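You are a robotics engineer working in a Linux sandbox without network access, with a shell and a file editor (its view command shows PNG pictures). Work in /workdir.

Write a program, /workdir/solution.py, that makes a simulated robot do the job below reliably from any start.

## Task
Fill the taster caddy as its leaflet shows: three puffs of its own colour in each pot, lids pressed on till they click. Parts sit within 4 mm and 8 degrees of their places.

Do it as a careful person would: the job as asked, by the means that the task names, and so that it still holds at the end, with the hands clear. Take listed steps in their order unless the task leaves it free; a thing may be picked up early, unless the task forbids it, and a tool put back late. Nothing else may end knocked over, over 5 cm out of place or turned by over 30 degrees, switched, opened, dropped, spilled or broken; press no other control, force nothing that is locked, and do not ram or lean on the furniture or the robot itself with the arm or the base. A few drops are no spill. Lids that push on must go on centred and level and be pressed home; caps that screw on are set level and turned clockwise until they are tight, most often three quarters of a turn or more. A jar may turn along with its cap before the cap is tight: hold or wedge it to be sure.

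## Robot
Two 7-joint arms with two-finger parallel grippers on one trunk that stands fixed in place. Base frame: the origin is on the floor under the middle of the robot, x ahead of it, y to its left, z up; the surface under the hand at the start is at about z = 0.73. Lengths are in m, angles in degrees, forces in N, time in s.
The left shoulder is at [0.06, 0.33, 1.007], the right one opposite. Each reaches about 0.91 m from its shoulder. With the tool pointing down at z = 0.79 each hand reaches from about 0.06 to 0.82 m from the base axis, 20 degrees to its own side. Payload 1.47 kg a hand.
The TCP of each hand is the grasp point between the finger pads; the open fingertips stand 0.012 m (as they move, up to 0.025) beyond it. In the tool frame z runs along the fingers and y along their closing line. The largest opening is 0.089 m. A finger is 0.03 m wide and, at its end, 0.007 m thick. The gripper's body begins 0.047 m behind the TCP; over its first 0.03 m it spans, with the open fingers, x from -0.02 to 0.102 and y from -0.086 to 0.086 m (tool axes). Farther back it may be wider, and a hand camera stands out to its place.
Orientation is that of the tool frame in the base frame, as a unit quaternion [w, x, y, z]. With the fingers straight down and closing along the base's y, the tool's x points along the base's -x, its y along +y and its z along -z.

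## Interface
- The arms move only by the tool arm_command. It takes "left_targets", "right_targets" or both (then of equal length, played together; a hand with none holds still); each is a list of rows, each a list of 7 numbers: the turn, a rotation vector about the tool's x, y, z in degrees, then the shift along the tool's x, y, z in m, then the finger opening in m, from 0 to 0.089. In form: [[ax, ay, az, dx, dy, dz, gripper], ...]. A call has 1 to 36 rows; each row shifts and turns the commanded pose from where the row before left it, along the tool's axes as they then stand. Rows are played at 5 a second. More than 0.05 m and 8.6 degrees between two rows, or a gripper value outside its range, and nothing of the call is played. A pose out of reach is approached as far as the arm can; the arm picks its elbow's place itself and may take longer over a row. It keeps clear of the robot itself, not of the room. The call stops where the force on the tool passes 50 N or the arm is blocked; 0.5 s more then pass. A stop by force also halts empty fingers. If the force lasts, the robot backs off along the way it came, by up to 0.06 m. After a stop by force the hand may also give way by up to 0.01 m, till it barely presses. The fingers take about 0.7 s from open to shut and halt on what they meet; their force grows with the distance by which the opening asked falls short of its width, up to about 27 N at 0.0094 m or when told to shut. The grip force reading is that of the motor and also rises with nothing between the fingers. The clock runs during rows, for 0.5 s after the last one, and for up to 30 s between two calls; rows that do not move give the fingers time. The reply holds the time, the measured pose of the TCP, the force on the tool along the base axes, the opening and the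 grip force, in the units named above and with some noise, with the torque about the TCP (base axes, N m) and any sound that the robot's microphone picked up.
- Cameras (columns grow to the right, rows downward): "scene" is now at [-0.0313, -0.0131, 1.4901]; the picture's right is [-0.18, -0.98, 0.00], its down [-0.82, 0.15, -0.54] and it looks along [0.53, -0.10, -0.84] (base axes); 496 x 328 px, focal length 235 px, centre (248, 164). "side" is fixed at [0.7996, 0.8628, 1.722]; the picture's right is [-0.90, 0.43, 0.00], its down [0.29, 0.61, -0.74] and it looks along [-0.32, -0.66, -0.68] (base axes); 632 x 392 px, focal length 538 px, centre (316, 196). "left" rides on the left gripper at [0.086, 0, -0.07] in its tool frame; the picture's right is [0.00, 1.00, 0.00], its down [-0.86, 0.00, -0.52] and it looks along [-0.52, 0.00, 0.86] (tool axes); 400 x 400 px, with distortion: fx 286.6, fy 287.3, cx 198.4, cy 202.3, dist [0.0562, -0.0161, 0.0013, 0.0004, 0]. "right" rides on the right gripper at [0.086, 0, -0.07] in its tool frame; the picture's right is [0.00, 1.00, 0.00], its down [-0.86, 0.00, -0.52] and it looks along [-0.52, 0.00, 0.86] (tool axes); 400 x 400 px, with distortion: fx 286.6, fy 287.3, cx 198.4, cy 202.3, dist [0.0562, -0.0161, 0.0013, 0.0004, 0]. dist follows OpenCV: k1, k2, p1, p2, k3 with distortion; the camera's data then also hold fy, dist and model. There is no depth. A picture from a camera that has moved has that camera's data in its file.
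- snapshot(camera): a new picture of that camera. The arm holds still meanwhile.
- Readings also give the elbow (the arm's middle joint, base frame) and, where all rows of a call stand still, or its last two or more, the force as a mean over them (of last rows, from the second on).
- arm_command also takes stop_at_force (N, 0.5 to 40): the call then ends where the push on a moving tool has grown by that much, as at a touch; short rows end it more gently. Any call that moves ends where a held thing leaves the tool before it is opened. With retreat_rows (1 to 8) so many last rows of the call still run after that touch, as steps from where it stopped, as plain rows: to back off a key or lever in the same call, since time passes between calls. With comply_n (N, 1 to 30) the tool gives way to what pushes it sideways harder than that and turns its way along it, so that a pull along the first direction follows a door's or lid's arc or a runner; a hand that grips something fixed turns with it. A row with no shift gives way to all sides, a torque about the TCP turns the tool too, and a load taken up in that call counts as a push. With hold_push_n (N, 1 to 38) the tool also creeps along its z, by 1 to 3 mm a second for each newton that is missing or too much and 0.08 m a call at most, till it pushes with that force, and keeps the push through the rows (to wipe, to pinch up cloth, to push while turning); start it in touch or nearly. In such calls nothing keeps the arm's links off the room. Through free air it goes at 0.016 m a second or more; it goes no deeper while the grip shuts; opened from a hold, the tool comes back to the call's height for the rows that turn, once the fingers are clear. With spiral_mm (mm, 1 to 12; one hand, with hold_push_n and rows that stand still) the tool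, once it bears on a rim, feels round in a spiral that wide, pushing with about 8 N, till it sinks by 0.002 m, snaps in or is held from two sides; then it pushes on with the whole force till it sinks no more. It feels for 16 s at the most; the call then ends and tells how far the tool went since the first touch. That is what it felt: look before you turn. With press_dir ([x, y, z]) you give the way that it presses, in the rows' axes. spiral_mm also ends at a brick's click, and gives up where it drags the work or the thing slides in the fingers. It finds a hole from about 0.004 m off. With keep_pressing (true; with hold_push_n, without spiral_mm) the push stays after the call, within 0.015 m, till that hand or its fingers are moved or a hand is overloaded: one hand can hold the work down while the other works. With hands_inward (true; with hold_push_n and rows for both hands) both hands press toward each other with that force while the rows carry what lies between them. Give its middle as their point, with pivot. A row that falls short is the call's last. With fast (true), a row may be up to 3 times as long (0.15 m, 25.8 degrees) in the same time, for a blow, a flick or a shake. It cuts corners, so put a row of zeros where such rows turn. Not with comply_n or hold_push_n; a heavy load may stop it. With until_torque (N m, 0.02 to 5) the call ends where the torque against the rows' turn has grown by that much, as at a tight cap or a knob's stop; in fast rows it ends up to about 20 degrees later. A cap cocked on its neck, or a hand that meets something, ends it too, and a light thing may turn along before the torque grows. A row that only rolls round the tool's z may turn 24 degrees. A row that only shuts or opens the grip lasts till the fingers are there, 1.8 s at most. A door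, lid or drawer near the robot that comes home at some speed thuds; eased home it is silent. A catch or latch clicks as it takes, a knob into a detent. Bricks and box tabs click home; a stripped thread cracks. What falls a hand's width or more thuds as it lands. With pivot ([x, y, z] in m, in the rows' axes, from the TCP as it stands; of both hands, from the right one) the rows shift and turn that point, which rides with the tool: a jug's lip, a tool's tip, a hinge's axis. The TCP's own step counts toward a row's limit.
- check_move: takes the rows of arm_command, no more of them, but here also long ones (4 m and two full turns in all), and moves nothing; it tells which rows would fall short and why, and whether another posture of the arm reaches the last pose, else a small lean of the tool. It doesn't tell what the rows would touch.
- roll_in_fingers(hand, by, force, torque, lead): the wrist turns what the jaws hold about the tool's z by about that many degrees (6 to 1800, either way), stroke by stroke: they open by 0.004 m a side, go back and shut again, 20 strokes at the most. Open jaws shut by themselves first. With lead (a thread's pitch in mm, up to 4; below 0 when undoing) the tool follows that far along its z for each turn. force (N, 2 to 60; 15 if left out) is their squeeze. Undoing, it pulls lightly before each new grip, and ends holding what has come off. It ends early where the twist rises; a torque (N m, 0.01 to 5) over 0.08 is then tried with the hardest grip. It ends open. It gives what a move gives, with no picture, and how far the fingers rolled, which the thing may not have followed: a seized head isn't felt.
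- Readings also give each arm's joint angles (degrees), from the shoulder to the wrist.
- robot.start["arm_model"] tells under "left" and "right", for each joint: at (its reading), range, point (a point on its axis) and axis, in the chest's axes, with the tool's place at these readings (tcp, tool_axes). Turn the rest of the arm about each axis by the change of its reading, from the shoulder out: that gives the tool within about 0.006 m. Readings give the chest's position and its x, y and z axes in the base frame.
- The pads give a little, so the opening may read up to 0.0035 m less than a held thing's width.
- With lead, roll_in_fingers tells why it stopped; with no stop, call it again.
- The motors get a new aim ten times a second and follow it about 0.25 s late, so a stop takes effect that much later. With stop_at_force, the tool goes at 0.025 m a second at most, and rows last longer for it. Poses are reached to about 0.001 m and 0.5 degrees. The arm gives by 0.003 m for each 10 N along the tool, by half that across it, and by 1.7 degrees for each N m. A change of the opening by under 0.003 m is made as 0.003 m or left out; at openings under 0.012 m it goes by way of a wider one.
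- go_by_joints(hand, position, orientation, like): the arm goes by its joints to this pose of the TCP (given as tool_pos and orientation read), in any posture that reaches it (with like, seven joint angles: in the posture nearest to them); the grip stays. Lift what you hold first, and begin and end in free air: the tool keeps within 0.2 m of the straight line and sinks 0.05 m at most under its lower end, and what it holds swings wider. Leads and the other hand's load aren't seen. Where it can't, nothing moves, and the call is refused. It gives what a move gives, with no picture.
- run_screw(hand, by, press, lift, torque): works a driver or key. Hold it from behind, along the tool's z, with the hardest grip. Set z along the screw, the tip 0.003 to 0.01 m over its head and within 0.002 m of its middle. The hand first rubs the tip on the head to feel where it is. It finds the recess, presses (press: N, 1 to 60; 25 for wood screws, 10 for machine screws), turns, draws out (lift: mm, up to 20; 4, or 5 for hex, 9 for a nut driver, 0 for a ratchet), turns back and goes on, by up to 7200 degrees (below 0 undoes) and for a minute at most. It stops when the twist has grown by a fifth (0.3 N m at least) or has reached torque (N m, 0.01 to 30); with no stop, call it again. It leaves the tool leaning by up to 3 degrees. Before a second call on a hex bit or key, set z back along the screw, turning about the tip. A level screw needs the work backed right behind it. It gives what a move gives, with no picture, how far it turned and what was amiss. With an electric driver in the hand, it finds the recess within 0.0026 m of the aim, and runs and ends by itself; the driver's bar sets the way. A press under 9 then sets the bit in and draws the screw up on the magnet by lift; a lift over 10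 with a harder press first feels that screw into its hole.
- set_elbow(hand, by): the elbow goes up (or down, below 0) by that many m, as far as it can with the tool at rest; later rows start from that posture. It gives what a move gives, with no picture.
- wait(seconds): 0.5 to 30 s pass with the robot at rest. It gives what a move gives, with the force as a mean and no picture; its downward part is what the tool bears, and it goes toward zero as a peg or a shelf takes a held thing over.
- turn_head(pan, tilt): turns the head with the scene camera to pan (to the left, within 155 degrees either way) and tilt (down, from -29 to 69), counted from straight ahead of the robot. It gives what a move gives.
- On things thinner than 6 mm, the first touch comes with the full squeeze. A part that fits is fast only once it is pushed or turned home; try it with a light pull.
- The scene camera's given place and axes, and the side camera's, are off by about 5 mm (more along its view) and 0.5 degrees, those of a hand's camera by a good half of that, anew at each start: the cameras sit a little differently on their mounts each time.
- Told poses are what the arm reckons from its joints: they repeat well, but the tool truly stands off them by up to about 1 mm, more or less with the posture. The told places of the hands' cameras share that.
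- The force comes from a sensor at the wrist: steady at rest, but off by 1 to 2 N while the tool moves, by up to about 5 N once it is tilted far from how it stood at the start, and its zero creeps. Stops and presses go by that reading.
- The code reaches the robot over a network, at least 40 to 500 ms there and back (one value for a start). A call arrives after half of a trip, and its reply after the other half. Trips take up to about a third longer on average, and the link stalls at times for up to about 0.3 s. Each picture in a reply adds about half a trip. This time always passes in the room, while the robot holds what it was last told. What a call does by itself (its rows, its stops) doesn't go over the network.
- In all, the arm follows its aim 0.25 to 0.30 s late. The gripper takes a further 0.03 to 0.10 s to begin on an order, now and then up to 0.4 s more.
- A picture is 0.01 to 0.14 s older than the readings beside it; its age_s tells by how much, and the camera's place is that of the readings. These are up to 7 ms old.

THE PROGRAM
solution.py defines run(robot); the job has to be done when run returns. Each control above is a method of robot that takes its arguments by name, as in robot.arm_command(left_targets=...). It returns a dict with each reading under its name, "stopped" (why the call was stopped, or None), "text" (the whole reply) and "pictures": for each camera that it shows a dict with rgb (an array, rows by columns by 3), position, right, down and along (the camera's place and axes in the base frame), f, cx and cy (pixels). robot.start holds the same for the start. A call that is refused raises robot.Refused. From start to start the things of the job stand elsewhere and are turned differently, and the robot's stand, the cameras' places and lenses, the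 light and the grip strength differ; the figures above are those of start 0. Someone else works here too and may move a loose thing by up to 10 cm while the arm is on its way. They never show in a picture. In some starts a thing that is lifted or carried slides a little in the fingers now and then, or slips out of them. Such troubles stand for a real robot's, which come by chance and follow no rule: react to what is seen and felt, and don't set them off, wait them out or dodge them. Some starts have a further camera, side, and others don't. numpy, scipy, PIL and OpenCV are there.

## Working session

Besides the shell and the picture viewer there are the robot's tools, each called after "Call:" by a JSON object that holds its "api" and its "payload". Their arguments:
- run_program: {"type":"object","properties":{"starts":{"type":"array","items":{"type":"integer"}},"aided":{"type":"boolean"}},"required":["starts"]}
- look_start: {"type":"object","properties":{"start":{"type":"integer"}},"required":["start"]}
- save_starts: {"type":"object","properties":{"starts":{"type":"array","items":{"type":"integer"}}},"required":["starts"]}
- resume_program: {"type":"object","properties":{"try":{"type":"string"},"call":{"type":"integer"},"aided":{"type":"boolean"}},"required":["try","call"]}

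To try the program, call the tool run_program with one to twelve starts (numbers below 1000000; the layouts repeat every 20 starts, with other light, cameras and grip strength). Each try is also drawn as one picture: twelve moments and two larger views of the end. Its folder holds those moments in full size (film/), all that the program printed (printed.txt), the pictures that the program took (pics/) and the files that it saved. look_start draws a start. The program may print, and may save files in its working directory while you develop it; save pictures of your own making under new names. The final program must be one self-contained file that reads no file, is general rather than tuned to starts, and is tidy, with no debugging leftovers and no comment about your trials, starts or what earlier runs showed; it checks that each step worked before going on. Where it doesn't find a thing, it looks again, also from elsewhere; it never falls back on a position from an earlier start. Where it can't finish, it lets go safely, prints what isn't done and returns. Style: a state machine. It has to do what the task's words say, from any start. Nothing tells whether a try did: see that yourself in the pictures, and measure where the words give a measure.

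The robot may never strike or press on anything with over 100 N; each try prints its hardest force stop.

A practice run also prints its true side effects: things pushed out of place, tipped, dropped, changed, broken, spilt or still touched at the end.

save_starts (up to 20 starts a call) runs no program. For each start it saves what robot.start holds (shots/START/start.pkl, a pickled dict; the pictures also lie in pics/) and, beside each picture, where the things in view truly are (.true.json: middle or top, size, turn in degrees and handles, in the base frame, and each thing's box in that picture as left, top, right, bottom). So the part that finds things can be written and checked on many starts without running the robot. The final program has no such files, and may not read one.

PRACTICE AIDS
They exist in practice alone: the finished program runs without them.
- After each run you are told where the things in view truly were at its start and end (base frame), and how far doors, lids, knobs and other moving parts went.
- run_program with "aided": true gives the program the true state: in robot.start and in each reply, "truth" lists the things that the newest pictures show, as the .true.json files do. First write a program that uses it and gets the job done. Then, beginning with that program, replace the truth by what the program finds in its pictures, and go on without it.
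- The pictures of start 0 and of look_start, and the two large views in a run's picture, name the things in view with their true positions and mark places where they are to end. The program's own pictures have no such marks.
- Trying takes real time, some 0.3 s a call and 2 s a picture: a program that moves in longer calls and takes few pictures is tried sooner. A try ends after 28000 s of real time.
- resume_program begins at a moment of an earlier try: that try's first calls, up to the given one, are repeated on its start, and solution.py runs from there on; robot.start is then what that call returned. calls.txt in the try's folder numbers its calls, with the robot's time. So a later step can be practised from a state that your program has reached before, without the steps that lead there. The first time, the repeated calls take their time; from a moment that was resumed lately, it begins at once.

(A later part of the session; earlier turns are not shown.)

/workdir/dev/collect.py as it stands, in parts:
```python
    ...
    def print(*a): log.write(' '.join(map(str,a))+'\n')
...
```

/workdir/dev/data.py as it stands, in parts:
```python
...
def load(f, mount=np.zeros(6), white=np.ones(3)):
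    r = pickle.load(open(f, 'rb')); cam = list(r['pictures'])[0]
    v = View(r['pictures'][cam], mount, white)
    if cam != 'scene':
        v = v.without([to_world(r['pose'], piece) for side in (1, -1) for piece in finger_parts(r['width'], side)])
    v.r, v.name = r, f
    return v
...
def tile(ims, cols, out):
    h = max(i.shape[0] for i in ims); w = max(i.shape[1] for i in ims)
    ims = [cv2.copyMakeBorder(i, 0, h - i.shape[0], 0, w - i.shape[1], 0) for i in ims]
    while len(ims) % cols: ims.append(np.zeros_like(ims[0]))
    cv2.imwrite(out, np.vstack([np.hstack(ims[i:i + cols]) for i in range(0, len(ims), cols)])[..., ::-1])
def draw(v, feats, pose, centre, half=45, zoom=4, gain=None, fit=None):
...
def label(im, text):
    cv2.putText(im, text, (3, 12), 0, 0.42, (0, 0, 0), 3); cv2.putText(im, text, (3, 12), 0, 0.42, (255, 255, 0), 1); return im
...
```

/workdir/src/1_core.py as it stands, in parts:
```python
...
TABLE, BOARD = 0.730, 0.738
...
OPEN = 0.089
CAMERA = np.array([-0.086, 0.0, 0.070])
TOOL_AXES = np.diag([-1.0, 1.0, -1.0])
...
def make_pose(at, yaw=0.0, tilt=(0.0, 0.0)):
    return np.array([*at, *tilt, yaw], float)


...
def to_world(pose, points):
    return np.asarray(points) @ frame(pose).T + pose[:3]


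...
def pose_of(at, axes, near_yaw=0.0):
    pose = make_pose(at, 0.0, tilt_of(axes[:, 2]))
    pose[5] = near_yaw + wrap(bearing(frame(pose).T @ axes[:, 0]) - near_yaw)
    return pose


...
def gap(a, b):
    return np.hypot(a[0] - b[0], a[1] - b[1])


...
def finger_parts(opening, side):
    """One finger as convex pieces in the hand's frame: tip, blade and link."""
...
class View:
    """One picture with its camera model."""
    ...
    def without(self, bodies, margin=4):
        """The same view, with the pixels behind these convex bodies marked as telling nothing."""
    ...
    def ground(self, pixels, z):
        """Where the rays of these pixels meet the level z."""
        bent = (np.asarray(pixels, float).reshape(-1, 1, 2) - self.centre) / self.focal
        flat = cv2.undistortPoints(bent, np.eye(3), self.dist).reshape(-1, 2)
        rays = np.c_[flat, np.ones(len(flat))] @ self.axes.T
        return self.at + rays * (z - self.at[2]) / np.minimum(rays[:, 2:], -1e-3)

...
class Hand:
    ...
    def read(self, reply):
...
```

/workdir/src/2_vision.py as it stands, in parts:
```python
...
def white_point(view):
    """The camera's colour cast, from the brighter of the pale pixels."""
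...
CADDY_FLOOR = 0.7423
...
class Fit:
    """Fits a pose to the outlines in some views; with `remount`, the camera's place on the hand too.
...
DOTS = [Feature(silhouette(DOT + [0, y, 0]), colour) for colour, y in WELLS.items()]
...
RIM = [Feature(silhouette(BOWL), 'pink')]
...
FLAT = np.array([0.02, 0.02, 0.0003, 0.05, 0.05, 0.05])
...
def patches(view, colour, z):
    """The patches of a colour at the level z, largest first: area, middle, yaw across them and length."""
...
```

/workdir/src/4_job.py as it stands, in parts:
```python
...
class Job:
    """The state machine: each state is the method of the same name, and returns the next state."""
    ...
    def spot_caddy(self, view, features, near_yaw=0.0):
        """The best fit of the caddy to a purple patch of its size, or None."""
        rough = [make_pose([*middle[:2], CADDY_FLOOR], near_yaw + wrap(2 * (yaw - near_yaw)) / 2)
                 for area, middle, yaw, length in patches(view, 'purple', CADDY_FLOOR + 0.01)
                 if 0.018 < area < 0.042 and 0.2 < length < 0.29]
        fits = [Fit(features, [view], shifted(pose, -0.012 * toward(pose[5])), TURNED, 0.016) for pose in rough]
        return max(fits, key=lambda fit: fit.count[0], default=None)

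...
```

View /tmp/v/m.png

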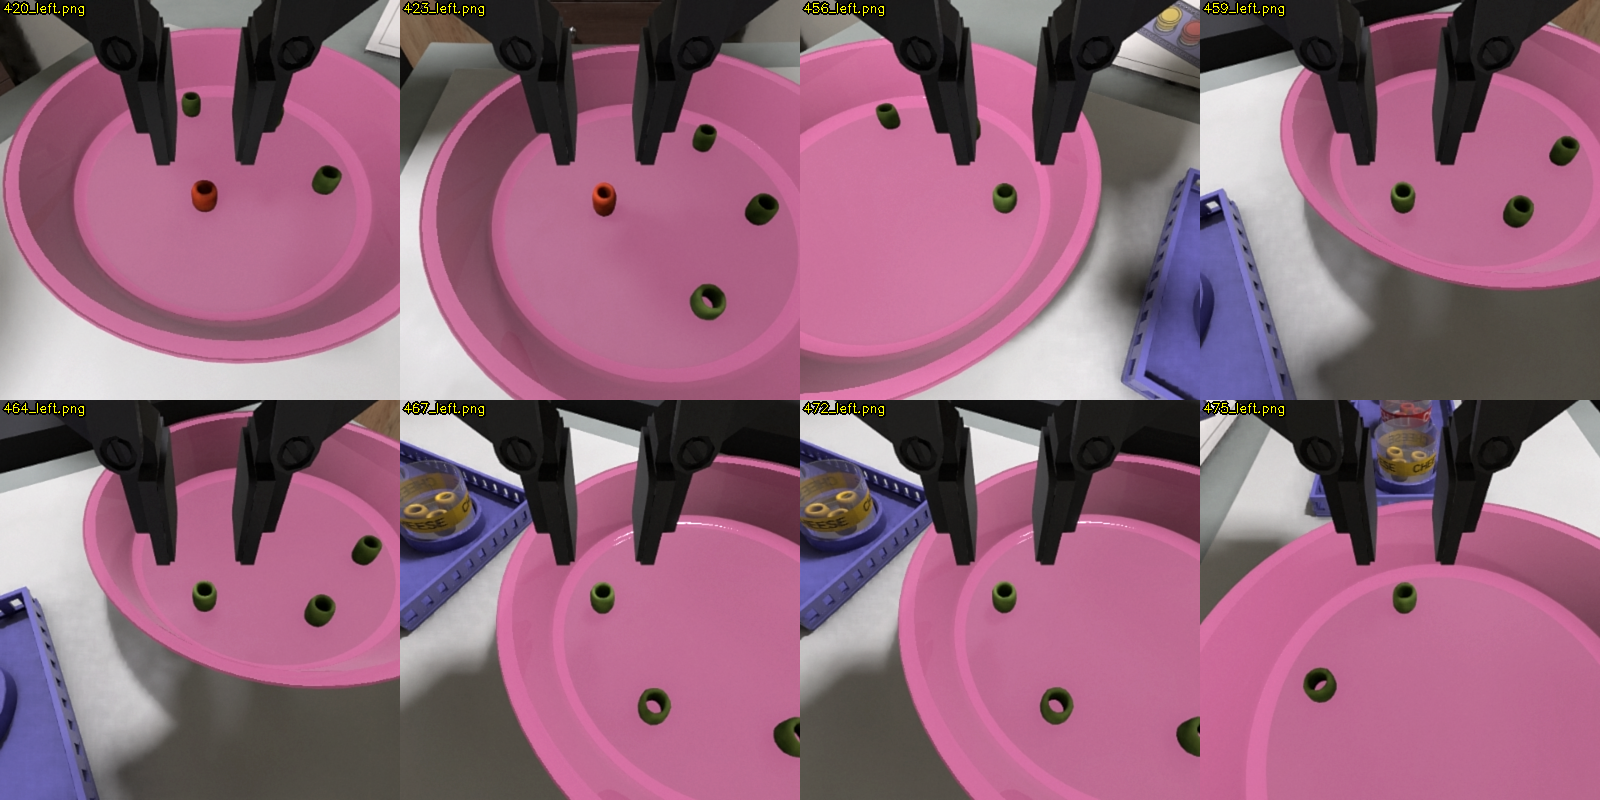

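```bash
cd /workdir && cat > dev/replay.py <<'E'
import json
exec(open('/workdir/dev/data.py').read())
class Run:
    def __init__(s,name):
        s.P=f'/workdir/runs/{name}/pics/'; s.cal={}; j=Job(FakeRobot)
        s.files={int(f.split('/')[-1][:3]):f for f in sorted(glob.glob(s.P+'*_left.png')+glob.glob(s.P+'*_right.png')) if '/000_' not in f}
        for side in ('left','right'):
            L=[f for f in s.files.values() if side in f.split('/')[-1]][:5]
            w=white_point(s.raw(L[0])); vs=[s.raw(f,white=w) for f in L]
            fit=Fit(DOTS,vs,j.spot_caddy(vs[0],DOTS).pose,[0.02,0.02,0.0007,0.1,0.1,5],0.01,remount=True); s.cal[side]=(fit.mount,w)
            s.caddy=make_pose([*fit.pose[:2],CADDY_FLOOR],fit.pose[5])
    def raw(s,f,mount=np.zeros(6),white=np.ones(3)):
        d=json.load(open(f[:-3]+'json')); d['rgb']=cv2.imread(f)[...,::-1].copy(); return View(d,mount,white)
    def view(s,n,width=OPEN):
        f=s.files[n]; v=s.raw(f,*s.cal[f.split('_')[-1][:-4]])
        cam=np.array([[0,1,0],[-0.857,0,-0.515],[-0.515,0,0.857]]).T
        axes=v.told_axes@cam.T@TOOL_AXES; pose=pose_of(v.told_at-axes@CAMERA,axes)
        v=v.without([to_world(pose,piece) for side in (1,-1) for piece in finger_parts(width,side)]); v.pose=pose; return v
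E
cat > /tmp/b.py <<'E'
exec(open('dev/replay.py').read())
for name in sorted(os.path.basename(p) for p in glob.glob('runs/03[24]_*')):
    R=Run(name); out=[]
    for n in list(R.files)[10:26]:
        v=R.view(n)
        for area,middle,_,_ in patches(v,'pink',BOARD+0.03)[:1]:
            if area>0.025:
                f=Fit(RIM,[v],make_pose([*middle[:2],BOARD]),FLAT,0.03)
                out.append(f"{n}:{((f.pose-R.caddy)[:2]*1e3).round().astype(int)} s{f.support[0]:.2f} c{f.count[0]:.0f} g{gap(middle,v.at):.2f}")
    print(name[-3:],*out[:4],sep=' | ')
E
OMP_NUM_THREADS=1 python3 /tmp/b.py
```

```text
100 | 64:[-16 281] s1.00 c90 g0.21 | 68:[-17 278] s0.68 c52 g0.45 | 71:[-17 276] s0.88 c36 g0.13 | 75:[-19 274] s0.44 c20 g0.31
101 | 71:[-15 281] s1.00 c90 g0.22 | 81:[-18 276] s0.60 c40 g0.06 | 85:[-17 275] s0.59 c40 g0.05 | 88:[-20 276] s0.43 c30 g0.06
102 | 55:[-17 308] s0.34 c31 g0.98 | 59:[-23 298] s0.56 c50 g0.76 | 68:[-17 273] s0.84 c42 g0.05
103 | 53:[-20 287] s0.41 c37 g0.93 | 59:[-18 280] s0.99 c89 g0.21 | 63:[-22 277] s0.37 c28 g0.40 | 66:[-27 285] s0.63 c57 g0.46
104 | 53:[-22 312] s0.24 c22 g0.98 | 57:[-27 294] s0.59 c43 g0.64 | 70:[-17 274] s0.73 c49 g0.06 | 74:[ -1 289] s0.70 c31 g0.56
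105 | 55:[-19 292] s0.46 c41 g0.93 | 60:[-18 281] s1.00 c90 g0.22 | 64:[-26 289] s0.66 c59 g0.46 | 71:[-23 278] s1.00 c33 g0.19
106 | 54:[-21 302] s0.46 c41 g0.95 | 58:[-27 290] s0.75 c40 g0.63 | 70:[-17 274] s0.67 c40 g0.05 | 74:[-12 295] s0.42 c33 g0.65
107 | 53:[-19 304] s0.31 c28 g0.93 | 58:[-12 277] s1.00 c90 g0.23 | 62:[ -8 284] s0.62 c50 g0.47 | 70:[-14 274] s0.56 c24 g0.28
108 | 66:[-24 290] s0.58 c43 g0.53 | 80:[-16 276] s0.47 c33 g0.06 | 84:[ -7 279] s0.41 c21 g0.41 | 88:[-14 283] s0.32 c16 g0.40
109 | 67:[-15 280] s0.90 c81 g0.22 | 81:[-15 276] s0.39 c27 g0.06
110 | 52:[-25 289] s0.68 c48 g0.64 | 55:[-16 288] s0.46 c41 g0.93 | 69:[-16 276] s0.39 c27 g0.06 | 111:[-19 280] s0.36 c26 g0.37
111 | 54:[-18 257] s0.43 c39 g0.90 | 58:[-15 269] s0.44 c40 g0.74 | 67:[-15 277] s0.39 c29 g0.06
112 | 57:[-24 288] s0.49 c40 g0.56 | 69:[-16 276] s1.00 c68 g0.06
113 | 61:[-24 287] s0.38 c28 g0.55 | 66:[-16 281] s0.84 c76 g0.21 | 70:[-15 281] s0.56 c50 g0.39 | 74:[-21 281] s1.00 c55 g0.20
114 | 50:[-16 291] s0.34 c31 g0.93 | 60:[-17 273] s0.66 c37 g0.05
115 | 56:[-22 286] s0.55 c37 g0.39 | 68:[-17 276] s0.67 c44 g0.06 | 72:[  1 295] s0.62 c25 g0.48 | 116:[-16 283] s0.20 c16 g0.37
116 | 46:[-16 296] s0.61 c55 g0.93 | 50:[-21 294] s0.70 c63 g0.84 | 58:[-17 281] s1.00 c90 g0.21 | 62:[-14 286] s0.49 c35 g0.41
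117 | 57:[-26 295] s0.57 c51 g0.65 | 71:[-16 276] s0.97 c64 g0.06
118 | 56:[-16 284] s0.48 c43 g0.94 | 60:[-24 284] s0.76 c47 g0.64 | 72:[-17 276] s1.00 c66 g0.05 | 118:[-21 285] s0.29 c22 g0.37
119 | 50:[-18 275] s0.41 c32 g0.38 | 53:[-22 290] s0.62 c56 g0.65 | 63:[-18 275] s0.59 c40 g0.06 | 67:[ -6 280] s0.33 c15 g0.40
120 | 62:[-24 283] s0.41 c29 g0.54 | 75:[-18 275] s0.55 c38 g0.06
121 | 74:[-15 280] s1.00 c90 g0.22 | 84:[-17 275] s0.64 c43 g0.06
122 | 54:[-24 283] s0.51 c46 g0.93 | 59:[-17 281] s0.87 c78 g0.22 | 63:[-19 276] s0.39 c30 g0.38 | 66:[-19 275] s0.52 c25 g0.39
123 | 64:[-17 281] s0.99 c89 g0.21 | 75:[-16 276] s0.93 c62 g0.05 | 117:[-18 283] s0.33 c25 g0.37
```

```bash
cd /workdir && cat > /tmp/b2.py <<'E'
exec(open('dev/replay.py').read())
from scipy.optimize import least_squares
R=Run('034_start113'); ims=[]
for n in list(R.files)[10:22]:
    v=R.view(n)
    for area,middle,_,_ in patches(v,'pink',BOARD+0.03)[:1]:
        f=Fit(RIM,[v],make_pose([*middle[:2],BOARD]),FLAT,0.03)
        print(n,round(area,3),((middle-R.caddy[:3])[:2]*1e3).round(),((f.pose-R.caddy)[:2]*1e3).round(),f.support.round(2),f.count,round(gap(middle,v.at),2))
        if gap(middle,v.at)<0.22: ims.append(label(draw(v,RIM,make_pose([*(R.caddy[:2]+[-.017,.275]),BOARD]),v.ground([[200,200]],BOARD)[0],half=200,zoom=1),str(n)))
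for n in (420,456,467):
    v=R.view(n,0.024); ims.append(label(draw(v,RIM,make_pose([*(R.caddy[:2]+[-.017,.275]),BOARD]),v.ground([[200,200]],BOARD)[0],half=200,zoom=1),str(n)))
tile(ims,3,'/tmp/v/m.png')
E
OMP_NUM_THREADS=1 python3 /tmp/b2.py
```

```text
53 0.0 [ 1. 18.] [ 1. 18.] [0.] [0.] 0.17
61 0.047 [-43. 284.] [-24. 287.] [0.38] [28.] 0.55
66 0.045 [-14. 286.] [-16. 281.] [0.84] [76.] 0.21
70 0.046 [ -7. 288.] [-15. 281.] [0.56] [50.] 0.39
74 0.038 [  5. 290.] [-21. 281.] [1.] [55.] 0.2
77 0.04 [-17. 290.] [-14. 277.] [0.53] [34.] 0.3
81 0.016 [-15. 209.] [-25. 219.] [0.07] [3.] 0.32
86 0.008 [ 231. -537.] [ 166. -502.] [0.08] [6.] 0.44
89 0.0 [ 264. -502.] [ 264. -502.] [0.] [0.] 0.44
```

View /tmp/v/m.png

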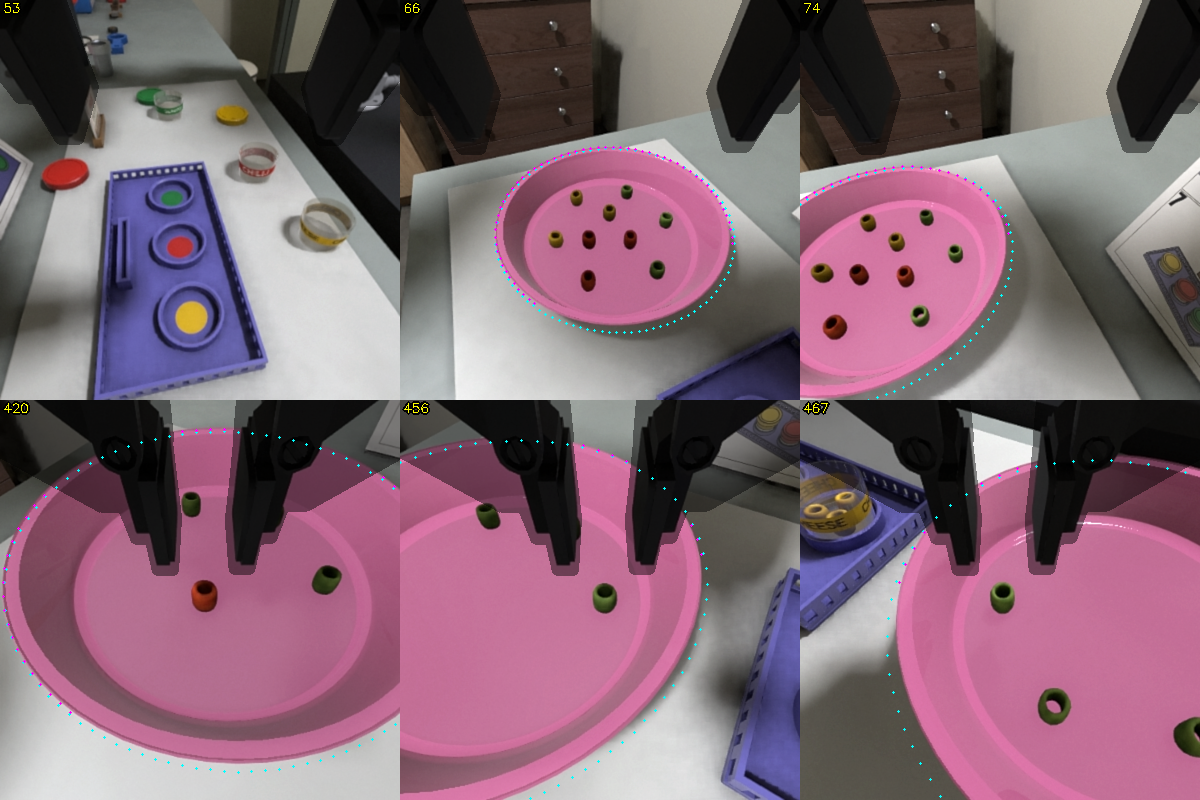

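```bash
cd /workdir; wc -l src/*.py solution.py; cat src/4_job.py
```

```text
   329 src/1_core.py
   477 src/2_vision.py
   283 src/3_plan.py
   607 src/4_job.py
  1696 solution.py
  3392 total


# ---------------------------------------------------------------- the job

class State(Enum):
    FIND_CADDY = auto()
    CALIBRATE = auto()
    SURVEY = auto()
    CHOOSE = auto()
    LOCATE = auto()
    SEARCH = auto()
    GRASP = auto()
    SET_RIGHT = auto()
    HAND_OVER = auto()
    CARRY = auto()
    INSERT = auto()
    CHECK = auto()
    TRACK_CADDY = auto()
    PRESS = auto()
    RECOVER = auto()
    PUT_BACK = auto()
    DONE = auto()
    GIVEN_UP = auto()


class Setback(Exception):
    """A step that didn't go as planned."""


class CaddyLost(Setback):
    """The caddy, which is loose, was not seen where it stood."""


class Job:
    """The state machine: each state is the method of the same name, and returns the next state."""

    TRIES = 10

    def __init__(self, robot):
        self.robot, self.bench = robot, Bench()
        self.hands = [Hand(robot, 'right'), Hand(robot, 'left')]
        self.hand = self.hands[0]
        self.part = self.hold = self.taken_at = self.stance = None
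        self.views, self.refuted, self.setbacks = [], [], 0

    def run(self):
        state = State.FIND_CADDY
        while state not in (State.DONE, State.GIVEN_UP):
            try:
                state = getattr(self, state.name.lower())()
            except (Setback, self.robot.Refused) as setback:
                self.setbacks += 1
                print(f'{state.name}, {self.part or "the caddy"}: {setback}')
                if isinstance(setback, CaddyLost) and self.setbacks < self.TRIES:
                    state = State.TRACK_CADDY
                else:
                    state = State.RECOVER if self.setbacks < 2 * self.TRIES else State.GIVEN_UP
        self.finish()

    # ---- moving

    def follow(self, path, step=0.045):
        """Moves along a path, and minds the held part on the way."""
        for _ in range(3):
            stopped = self.hand.move(*path, step=step, rest=2)
            self.mind_hold()
            if not stopped:
                return
            if 'left the tool' not in stopped:
                raise Setback('the hand met something')

    def mind_hold(self):
        """Keeps track of the held part, and of where it will have landed if it is gone."""
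        part = self.part
        if self.hold is not None:
            part.pose = compose(self.hand.pose, self.hold)
            if not self.hand.holds():
                floor = self.bench.floor(part.pose[None, :3])[0]
                part.pose = make_pose([*part.pose[:2], floor + part.kind.half], part.pose[5])
                self.hold, part.fallen = None, True
                raise Setback('it slipped out of the fingers')

    def route(self, goal):
        goal = self.hand.wound(goal)
        if self.bench.caddy is None:
            return [at_height(pose, max(pose[2], 1.0)) for pose in (self.hand.pose, goal)] + [goal]
        return self.bench.route(self.hand, goal, None if self.hold is None else self.part)

    def go(self, goal):
        """Takes the working hand to a pose over the things on the way; tells whether the arm can do that."""
        self.hand.lift_elbow()
        path = self.route(goal)
        if not self.hand.can_follow(path):
            self.hand.refused.append(path[-1])
            return False
        self.follow(path, 0.045 if self.hold is None else 0.03)
        return True

    def park(self):
        self.follow(self.route(make_pose([0.34, 0.47 * self.hand.outward, 1.0], 50 * self.hand.outward)))

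    def use(self, hand):
        """Makes an empty hand the working one, and frees its shoulder if that has wound up."""
        if hand is not self.hand:
            self.park()
            self.hand = hand
        if abs(hand.joints[0]) > 100:
            self.park()
            hand.unwind()

    def nearest(self, *places):
        """The hands, the better one for these places first."""
        far = {hand: max(gap(hand.shoulder, at) for at in places) - 0.15 * (hand is self.hand) for hand in self.hands}
        return sorted(far, key=far.get)

    def rise(self, by):
        self.follow([self.hand.drawn_in(shifted(self.hand.pose, by * UP))], step=0.02)

    def plan_stance(self):
        """The hand's pose for letting the held part go in its place."""
        _, stance = self.bench.stance_to_place(self.hand, self.part, self.hold)
        if stance is None:
            raise Setback('its place is out of reach')
        return stance

    def hover(self, stance):
        if stance is None:
            raise Setback('no way to set it down')
        above = self.hand.drawn_in(shifted(stance, (self.part.kind.entry + 0.014) * UP))
        if np.abs((above - self.hand.pose) / [0.005, 0.005, 0.005, 3, 3, 3]).max() > 1 and not self.go(above):
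            raise Setback('the arm does not get to its place')

    def lower(self, stance):
        """Lowers the held part gently into a seat, feeling round if it catches on the rim. Tells whether it is down."""
        hand, kind = self.hand, self.part.kind
        step = 0.002 if kind is SIGNS else 0.001
        for ahead, aside in ((0, 0), (1, 0), (-1, 0), (0, 1), (0, -1), (2, 0), (-2, 0), (3, 0), (-3, 0)):
            goal = shifted(stance, step * ahead * toward(stance[5]) + 0.001 * aside * toward(stance[5] + 90))
            hand.settle(at_height(goal, hand.pose[2]))
            hand.feel(goal if kind is PUFFS else shifted(goal, -0.002 * UP))
            self.mind_hold()
            if hand.pose[2] < goal[2] + max(0.003, kind.entry - 0.004):
                return True
            self.rise(0.005)
        return False

    def let_go(self):
        self.hold = None
        self.hand.set_grip(max(self.hand.grip, self.part.kind.clear))
        self.rise(self.part.kind.depth + 0.024)

    # ---- looking

    def unhidden(self, view, subject=None):
        """The view without what other parts hide of the subject."""
        limit = np.inf if subject is None else np.linalg.norm(subject.pose[:3] - view.at)
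        return view.without([part.points() for part in self.bench.known(subject)
                             if np.linalg.norm(part.pose[:3] - view.at) < limit], margin=2)

    def fit_caddy(self, view, guess):
        fits = [Fit(CADDY, [self.unhidden(view)], guess, TURNED, reach) for reach in (0.008, 0.018)]
        fit = max(fits, key=lambda fit: fit.support[0])
        return fit.pose if fit.support[0] > 0.55 and fit.count[0] >= 20 else None

    def spot_caddy(self, view, features, near_yaw=0.0):
        """The best fit of the caddy to a purple patch of its size, or None."""
        rough = [make_pose([*middle[:2], CADDY_FLOOR], near_yaw + wrap(2 * (yaw - near_yaw)) / 2)
                 for area, middle, yaw, length in patches(view, 'purple', CADDY_FLOOR + 0.01)
                 if 0.018 < area < 0.042 and 0.2 < length < 0.29]
        fits = [Fit(features, [view], shifted(pose, -0.012 * toward(pose[5])), TURNED, 0.016) for pose in rough]
        return max(fits, key=lambda fit: fit.count[0], default=None)

    def notice(self, view):
        """Takes from a view the places of things that are not known yet."""
        bench = self.bench
        for area, middle, _, _ in patches(view, 'pink', BOARD + 0.03)[:1]:
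            if area > 0.025 and (bench.bowl is None or gap(middle, view.at) < 0.12):
                fit = Fit(RIM, [view], make_pose([*middle[:2], BOARD]), FLAT, 0.03)
                if fit.support[0] > 0.3 and fit.count[0] > 24 and bench.within(fit.pose[None, :3])[0]:
                    bench.bowl = fit.pose
        for part in bench.parts:
            if part.pose is None:
                part.pose = part.spot(view, lambda centres: self.may_lie(part, view, centres), part is self.part)
                if part.kind is SIGNS and part.pose is not None:
                    bench.holder = part.pose

    def may_lie(self, part, view, centres):
        """At which of these places it is worth looking for the part in this view."""
        bench = self.bench
        taken = [(other.pose, 0.8 * (other.kind.radius + part.kind.radius)) for other in bench.known()
                 if other.colour == part.colour and other.is_round() and part.is_round()
                 and not (other.placed and part.kind is LIDS)]
        taken += [(pose, 0.012) for pose in self.refuted
                  if part is self.part and sum(gap(pose, other) < 0.012 for other in self.refuted) > 2]
        allowed = bench.within(centres)
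        for pose, radius in taken:
            allowed &= tube(pose, -1, radius, np.inf)(centres) > 0
        if part.kind is SIGNS:
            allowed &= bench.floor(centres) >= BOARD
        if part.kind is PUFFS:
            allowed &= np.linalg.norm(centres - view.at, axis=1) < 0.32
            if part is not self.part:
                allowed &= bench.bowl is not None and tube(bench.bowl, -1, 0.085, np.inf)(centres) < 0
            elif bench.holder is not None:
                allowed &= block(bench.holder, (-0.02, 0.02), (-0.05, 0.05), np.inf)(centres) > 0
        return allowed

    def scan(self, missing, near, distance, most):
        """Looks from one place after another, the likeliest first, while something is missing."""
        board, spans = self.bench.board, self.bench.workspace
        cells = to_world(board, grid(*(np.arange(*span, 0.03) for span in spans), [0.0]))
        cells = cells[self.bench.within(cells)]
        chance = np.ones(len(cells)) if near is None else np.exp(-np.hypot(*(cells - near[:3])[:, :2].T) / 0.1)
        options, sights = [], []
        marks = (np.linspace(low + 0.09, high - 0.09, int((high - low) / 0.11)) for low, high in spans)
        for target in to_world(board, grid(*marks, [0.0])):
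            hand = min(self.hands, key=lambda hand: gap(hand.shoulder, target))
            for turn in (20, 80, 140, 260):
                pose = viewpoint(target, bearing(target - hand.shoulder) + hand.outward * turn, 40, distance, 25)
                ahead, aside, up = (to_local(pose, cells) - CAMERA).T
                if hand.reaches(pose) and clearance(to_world(pose, hand_points(OPEN)), self.bench.solids()) > 0.02:
                    options.append((hand, pose))
                    sights.append((0.15 * -up < ahead) & (ahead < -0.85 * up) & (np.abs(aside) < -0.48 * up))
        sights = np.array(sights)
        for _ in range(most):
            if not missing():
                return
            effort = [(1 if hand is self.hand else 3) + abs(hand.wound(pose)[5] - hand.pose[5]) / 400
                      for hand, pose in options]
            best = np.argmax(sights @ chance / effort)
            self.use(options[best][0])
            if self.go(options[best][1]):
                self.notice(self.hand.look())
                chance[sights[best]] *= 0.1
            sights[best] = False

    def measure(self, part):
        """Fits the part's pose to close views from two sides; tells whether it is still where it was thought to be."""
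        self.use(self.nearest(part.pose)[0])
        self.views, yaws, pose = [], [], part.pose
        for outlook in self.bench.outlooks(self.hand, part):
            if all(abs(wrap(outlook[5] - yaw)) > 55 for yaw in yaws) and self.go(outlook):
                yaws.append(outlook[5])
                view = self.unhidden(self.hand.look(), part)
                fitted = part.fit(self.views + [view], pose)
                if fitted is None and part.fallen and part.kind is not SIGNS:
                    fitted = part.spot(view, lambda centres: self.may_lie(part, view, centres), True)
                    self.views = self.views if fitted is None else []
                if fitted is not None:
                    self.views, pose = self.views + [view], fitted
                if len(self.views) == 2 or len(yaws) - len(self.views) == 2:
                    break
        if self.views:
            part.pose = pose
        return len(self.views) >= (1 if part.kind is FLATS or len(yaws) < 2 else 2)

    def look_over(self, missing, place):
        """Looks at a place from above, and from other sides while something is missing."""
        if place is None:
            return
        self.use(self.nearest(place)[0])
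        for turn in (40, 100, 160, 220):
            pose = viewpoint(place, bearing(place[:3] - self.hand.shoulder) + self.hand.outward * turn, 10, 0.26, 20)
            if self.hand.reaches(pose) and self.go(pose):
                self.notice(self.hand.look())
                if not missing():
                    return

    def look_in_bowl(self):
        self.look_over(lambda: any(puff.pose is None for puff in self.bench.puffs), self.bench.bowl)

    def look_in_pot(self, colour, yaw):
        """Sees from above how a pot stands and where the puffs in it lie. Gives the view and the spots they cover."""
        pot = self.bench.pots[colour]
        poses = (viewpoint(pot.pose, yaw + turn, slant, 0.16, off_axis)
                 for turn in (0, -45, 45, -90, 90, -135, 135, 180) for slant, off_axis in ((14, 12), (2, 16)))
        for _ in itertools.islice((pose for pose in poses if self.hand.reaches(pose) and self.go(pose)), 3):
            view = self.hand.look()
            fit = Fit(MOUTH, [view], pot.pose, FLAT, 0.005)
            if fit.support[0] > 0.44:
                pot.pose, spots = fit.pose, coloured_floor(view, fit.pose, colour)
                for puff, place in zip(self.bench.filling(colour), puffs_on(spots)):
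                    puff.pose = place
                return view, spots
        raise CaddyLost('its pot is not seen in the well')

    def mind_slide(self, view):
        """Sees how the held part sits in the fingers."""
        hold = self.part.fit([view.seen_from(self.hand.pose)], self.hold, (0.004, 0.0003, 0.004, 1, 4, 0.05))
        if hold is None:
            raise Setback('it is not seen in the fingers')
        if np.linalg.norm(hold[:3] - self.hold[:3]) > 0.004 or slope(hold - self.hold) > 3:
            self.hold = hold
        self.mind_hold()

    def clicked(self):
        return any('snap' in hand.heard for hand in self.hands)

    # ---- states

    def find_caddy(self):
        """Clears the view and looks round for the caddy with the head camera."""
        for self.hand in self.hands:
            self.park()
        for pan, tilt in ((0, 57), (-25, 55), (25, 55), (0, 40), (0, 68)):
            self.robot.turn_head(pan=pan, tilt=tilt)
            view = View(self.robot.snapshot(camera='scene')['pictures']['scene'])
            view.balance(white_point(view))
            fit = self.spot_caddy(view, CADDY)
            if fit is not None:
                self.bench.board = self.bench.caddy = fit.pose
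                self.bench.leaflet = spot_leaflet(view, fit.pose)
                return State.CALIBRATE
        raise Setback('it is not in sight')

    def calibrate(self):
        """Learns each hand camera's colour cast and its place on the hand from the dots in the wells."""
        outlooks = ((5, 22, 0.27, 22), (5, 38, 0.2, 20), (90, 12, 0.19, 22), (180, 22, 0.2, 22), (120, 38, 0.21, 22))
        for hand in self.hands[::-1]:
            self.use(hand)
            views, pose = [], self.bench.caddy
            for yaw, *where in outlooks:
                if self.go(viewpoint(pose, hand.outward * yaw, *where)):
                    views.append(hand.look())
                    if len(views) == 1:
                        hand.white = white_point(views[0])
                        views[0].balance(hand.white)
                        pose = getattr(self.spot_caddy(views[0], DOTS), 'pose', pose)
            if len(views) < 3:
                raise Setback('the arm does not get round it')
            fit = Fit(DOTS, views, pose, [0.02, 0.02, 0.0007, 0.1, 0.1, 5], 0.01, remount=True)
            if (fit.support > 0.6).sum() < 3:
                raise Setback('the dots in the wells were not seen clearly')
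            hand.mount = fit.mount
            self.bench.board = self.bench.caddy = make_pose([*fit.pose[:2], CADDY_FLOOR], fit.pose[5])
        return State.SURVEY

    def survey(self):
        """Finds the bowl and all parts, and makes sure of the sign, which stands in the way of the others."""
        bench = self.bench
        for _ in range(3):
            bench.sign.pose = None
            self.scan(lambda: not bench.all_known(), None, 0.33, 24)
            if bench.sign.pose is not None and self.measure(bench.sign):
                bench.holder = bench.sign.pose
                break
        self.look_in_bowl()
        return State.CHOOSE

    def choose(self):
        """Takes up the next part in the leaflet's order."""
        self.part = next((part for part in self.bench.parts if not part.placed), None)
        self.refuted, self.setbacks, self.bench.strays = [], 0, []
        for hand in self.hands:
            hand.heard, hand.refused = '', []
        return State.DONE if self.part is None else State.LOCATE

    def locate(self):
        """Measures where the part is now."""
        part = self.part
        if part.pose is None:
            return State.SEARCH
        if not self.measure(part):
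            self.setbacks += 1
            return State.SEARCH
        if part.kind is FLATS and slope(compose(part.pose, STANDING)) < 28:
            part.kind, part.pose = SIGNS, compose(part.pose, STANDING)
            part.pose[5] = wrap(2 * part.pose[5]) / 2
        elif part.kind is FLATS and slope(part.pose) < 4 and part.pose[2] < BOARD + 0.005:
            part.pose[3:5] = 0.0
        if not self.bench.is_seated(part):
            dropped = part.fallen and self.bench.floor(part.pose[None, :3])[0] <= BOARD
            if part.kind is POTS and (part.toppled() or dropped):
                part.pose = right_way_round(self.views, part.pose)
            return State.GRASP
        if part.kind is LIDS:
            return State.PRESS
        part.placed = True
        return State.CHOOSE

    def search(self):
        """Looks for a part that is not where it was; for a puff in the bowl, at the bowl and all that is in it."""
        bench, part, near = self.bench, self.part, self.part.pose
        if self.setbacks >= self.TRIES:
            return State.GIVEN_UP
        part.kind, part.pose = part.kind if part.is_round() else FLATS, None
        self.hand.set_grip(OPEN)
        if near is not None:
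            self.refuted.append(near)
            bench.widen(self.refuted[0])
        if part.kind is PUFFS and bench.bowl is not None and (near is None or gap(near, bench.bowl) < 0.1):
            near, bench.bowl = bench.bowl, None
            for puff in bench.puffs:
                puff.pose = puff.pose if puff.placed else None
            self.scan(lambda: bench.bowl is None, near, 0.33, 12)
            self.look_in_bowl()
        self.scan(lambda: part.pose is None, near, 0.23 if part.kind is PUFFS else 0.3, 30)
        if part.pose is None:
            self.look_over(lambda: part.pose is None, bench.caddy)
        return State.GIVEN_UP if part.pose is None else State.LOCATE

    def grasp(self):
        """Looks once more from just above, then goes down and grips."""
        part, kind = self.part, self.part.kind
        beside = tube(part.pose, kind.radius + 0.005, kind.radius + 0.04, np.inf)
        self.bench.strays = [pose for view in self.views if kind is PUFFS
                             for pose in guesses(view, PUFFS, None, lambda centres: beside(centres) < 0, 6)]
        hand, grasp = self.bench.plan_grasp(self.nearest(part.pose, self.bench.caddy), part)
        if hand is None:
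            raise Setback('no way to grip it')
        self.use(hand)
        hand.set_grip(kind.clear)
        across = frame(grasp)[:, 1]
        upward = UP - across[2] * across
        if not self.go(hand.drawn_in(shifted(grasp, (kind.depth + 0.035) * upward))):
            raise Setback('the arm does not get there')
        if part.is_round() and slope(part.pose) < 15:
            fitted = part.fit(self.views + [self.unhidden(hand.look(), part)], part.pose)
            if fitted is None:
                raise Setback('it is no longer there')
            grasp, part.pose = shifted(grasp, fitted[:3] - part.pose[:3]), fitted
        hand.settle(shifted(grasp, (kind.depth + 0.006) * upward))
        if hand.feel(grasp, step=0.002, force=4) > 0.002:
            raise Setback('the fingers met something')
        if kind is FLATS and to_local(part.pose, fingertips(grasp, kind.width))[:, 2].min() > 0:
            hand.feel(shifted(grasp, -0.009 * upward), step=0.001)
            hand.nudge(-0.0007 * upward)
        else:
            hand.settle(grasp)
        hand.set_grip(kind.ask)
        if not hand.holds() or hand.width > kind.width + 0.007:
            hand.refused += [grasp] * (self.setbacks % 2)
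            raise Setback('it is not between the fingers')
        self.taken_at, self.hold = part.pose, relative(hand.pose, part.pose)
        self.hold[1] = 0.0
        self.hold[5] *= not part.is_round()
        self.rise(0.025)
        if kind is FLATS:
            return State.HAND_OVER if np.abs(wrap(self.hold[3:])).max() < 10 else State.SET_RIGHT
        return State.SET_RIGHT if part.toppled() else State.CARRY

    def set_right(self):
        """Turns a fallen part with the wrist and sets it down on the bare board: a pot upright, the sign flat."""
        part = self.part
        self.setbacks += 1
        _, stance = self.bench.stance_to_right(self.hand, part, self.hold)
        self.hover(stance)
        self.hand.feel(shifted(stance, -0.002 * UP))
        self.mind_hold()
        self.let_go()
        if not part.toppled():
            part.pose = make_pose([*to_world(part.pose, -part.kind.half * UP)[:2], BOARD + part.kind.half], part.pose[5])
        return State.LOCATE if self.setbacks < self.TRIES else State.GIVEN_UP

    def hand_over(self):
        """Passes the sign, held by its edges, to the other hand, which takes it from its top by its faces."""
        giver, part = self.hand, self.part
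        taker = next(hand for hand in self.hands if hand is not giver)
        seat, yaw = self.bench.seat(part), 90 * taker.outward
        if not self.go(leaning([0.45, 0.0, 0.92], -125 * giver.outward, 45)):
            raise Setback('the arm does not get to the other hand')
        self.mind_slide(giver.look())
        pitches = (pitch for pitch in (0, -12, -24) if taker.stretch(compose(seat, grip_at(SIGNS, yaw, pitch))) < 0.97)
        pitch = next(pitches, -36)
        grasp = taker.wound(compose(compose(part.pose, STANDING), grip_at(SIGNS, -yaw, pitch)))
        home, far, near = taker.pose, *(shifted(grasp, back * frame(grasp)[:, 2]) for back in (0.09, 0.025))
        taker.set_grip(SIGNS.clear)
        if not taker.move(far, near, step=0.03) and taker.feel(grasp, step=0.003) < 0.002:
            taker.settle(grasp)
            taker.set_grip(SIGNS.ask)
        if not taker.holds():
            taker.set_grip(SIGNS.clear)
            taker.move(far, home)
            raise Setback('the other hand did not get hold of it')
        self.hold = None
        giver.set_grip(OPEN)
        giver.nudge(0.08 * frame(giver.pose)[:, 2])
        self.park()
        self.hand, part.kind, self.hold = taker, SIGNS, relative(grip_at(SIGNS, yaw, pitch), np.zeros(6))
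        self.taken_at = seat if self.bench.holder is None else self.bench.holder
        self.mind_hold()
        return State.CARRY

    def carry(self):
        """Brings the part over its place and sees how both truly stand."""
        bench, hand, part = self.bench, self.hand, self.part
        for _ in range(3):
            stance = self.plan_stance()
            if part.kind in (POTS, SIGNS):
                self.hover(stance)
                view = hand.look()
                caddy = self.fit_caddy(view, bench.caddy)
                if caddy is None:
                    raise CaddyLost('the caddy is not where it was')
                bench.move_caddy(caddy)
            else:
                view, _ = self.look_in_pot(part.colour, stance[5])
            if part.kind in (POTS, LIDS):
                self.mind_slide(view)
            self.stance = self.plan_stance()
            if gap(self.stance, stance) < 0.004 or part.kind is PUFFS:
                self.hover(self.stance)
                return State.INSERT
        raise Setback('its place does not keep still')

    def insert(self):
        """Lets the part go in its place."""
        if not self.lower(self.stance):
            raise CaddyLost('it does not go in')
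        self.let_go()
        return State.CHECK

    def check(self):
        """Sees whether the part has arrived. A puff that lies on another shows only by the colour that it adds."""
        bench, part = self.bench, self.part
        if part.kind is not PUFFS:
            part.pose = bench.seat(part)
            return State.LOCATE
        part.pose = None
        for turn in (0, 90):
            _, spots = self.look_in_pot(part.colour, self.hand.pose[5] + turn * self.hand.outward)
            found, inside = puffs_on(spots), bench.filling(part.colour)
            if len(found) > len(inside) or (found and len(spots) > bench.covered[part.colour] + 300):
                for puff, place in zip(inside + [part], itertools.cycle(found)):
                    puff.pose, puff.placed = place, True
                bench.covered[part.colour] = len(spots)
                return State.CHOOSE
        part.pose = bench.seat(part)
        return State.SEARCH

    def track_caddy(self):
        """Looks from high up where the caddy has gone."""
        bench, hand = self.bench, self.hand
        for turn in np.roll((15, 60, 110, 170), self.setbacks):
            pose = viewpoint(bench.caddy, hand.outward * turn, 14, 0.34, 15)
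            if hand.reaches(pose) and self.go(pose):
                fit = self.spot_caddy(hand.look(), CADDY, bench.caddy[5])
                if fit is not None and fit.support[0] > 0.55:
                    bench.move_caddy(fit.pose)
                    return State.CHECK if self.hold is None else State.RECOVER
        raise Setback('the caddy is not in sight')

    def press(self):
        """Presses the lid in its middle, harder step by step, till it clicks."""
        lid = self.part
        pose = make_pose(self.bench.seat(lid)[:3] + (LIDS.half + finger_reach(0.016)) * UP)
        self.use(next((hand for hand in self.nearest(pose) if hand.stretch(pose) < 0.97), self.nearest(pose)[0]))
        hand = self.hand
        hand.set_grip(0.016)
        poses = [with_yaw(pose, yaw) for yaw in range(0, 360, 10)]
        _, pose = self.bench.best_stance(hand, poses, 0.016, self.bench.solids(lid))
        if pose is None or not self.go(shifted(pose, 0.012 * UP)):
            raise Setback('the arm does not get there')
        hand.settle(shifted(pose, 0.006 * UP))
        idle, pushed = hand.force, np.zeros(3)
        hand.feel(shifted(pose, -0.004 * UP))
        while not self.clicked() and hand.force[2] - idle[2] < 40 and pushed[2] > -0.03:
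            by = np.r_[0.00025 * (hand.force - idle)[:2], -0.0025]
            hand.nudge(by)
            pushed += by
        hand.nudge(0.012 * UP - pushed)
        if not self.clicked():
            raise Setback('no click')
        lid.pose, lid.placed = shifted(self.bench.seat(lid), -0.002 * UP), True
        return State.CHOOSE

    def recover(self):
        """Gets the hand free after a setback and starts the step anew."""
        part = self.part
        if part is None:
            return State.FIND_CADDY if self.setbacks < 3 else State.GIVEN_UP
        if self.hold is not None and (part.kind is FLATS or slope(self.hold) > 40):
            return State.SET_RIGHT if self.setbacks < self.TRIES else State.GIVEN_UP
        if self.hold is not None:
            return State.CARRY if self.setbacks % 2 and self.setbacks < self.TRIES else State.PUT_BACK
        self.let_go()
        if self.setbacks >= self.TRIES:
            return State.GIVEN_UP
        return State.CHECK if part.pose is not None and gap(part.pose, self.bench.seat(part)) < 0.02 else State.LOCATE

    def put_back(self):
        """Sets the held part down where it was taken."""
        hand, part = self.hand, self.part
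        poses = hands_for(part, self.taken_at, self.hold)
        _, stance = self.bench.best_stance(hand, poses, part.kind.clear, self.bench.solids(part))
        self.hover(stance)
        if not self.lower(stance):
            raise Setback('something is in the way')
        self.let_go()
        part.pose = self.taken_at
        return State.LOCATE if self.setbacks < self.TRIES else State.GIVEN_UP

    def finish(self):
        """Sets down what is still held, clears the hands and tells what is left to do."""
        try:
            if self.hold is not None:
                self.hand.feel(shifted(self.hand.pose, (TABLE - self.part.points()[:, 2].min()) * UP), step=0.004)
                self.let_go()
            self.park()
        except (Setback, self.robot.Refused) as setback:
            print(f'The hand is not parked: {setback}')
        left = [str(part) for part in self.bench.parts if not part.placed]
        print('Not in place: ' + ', '.join(left) if left else 'The caddy is filled.')


def run(robot):
    Job(robot).run()
```

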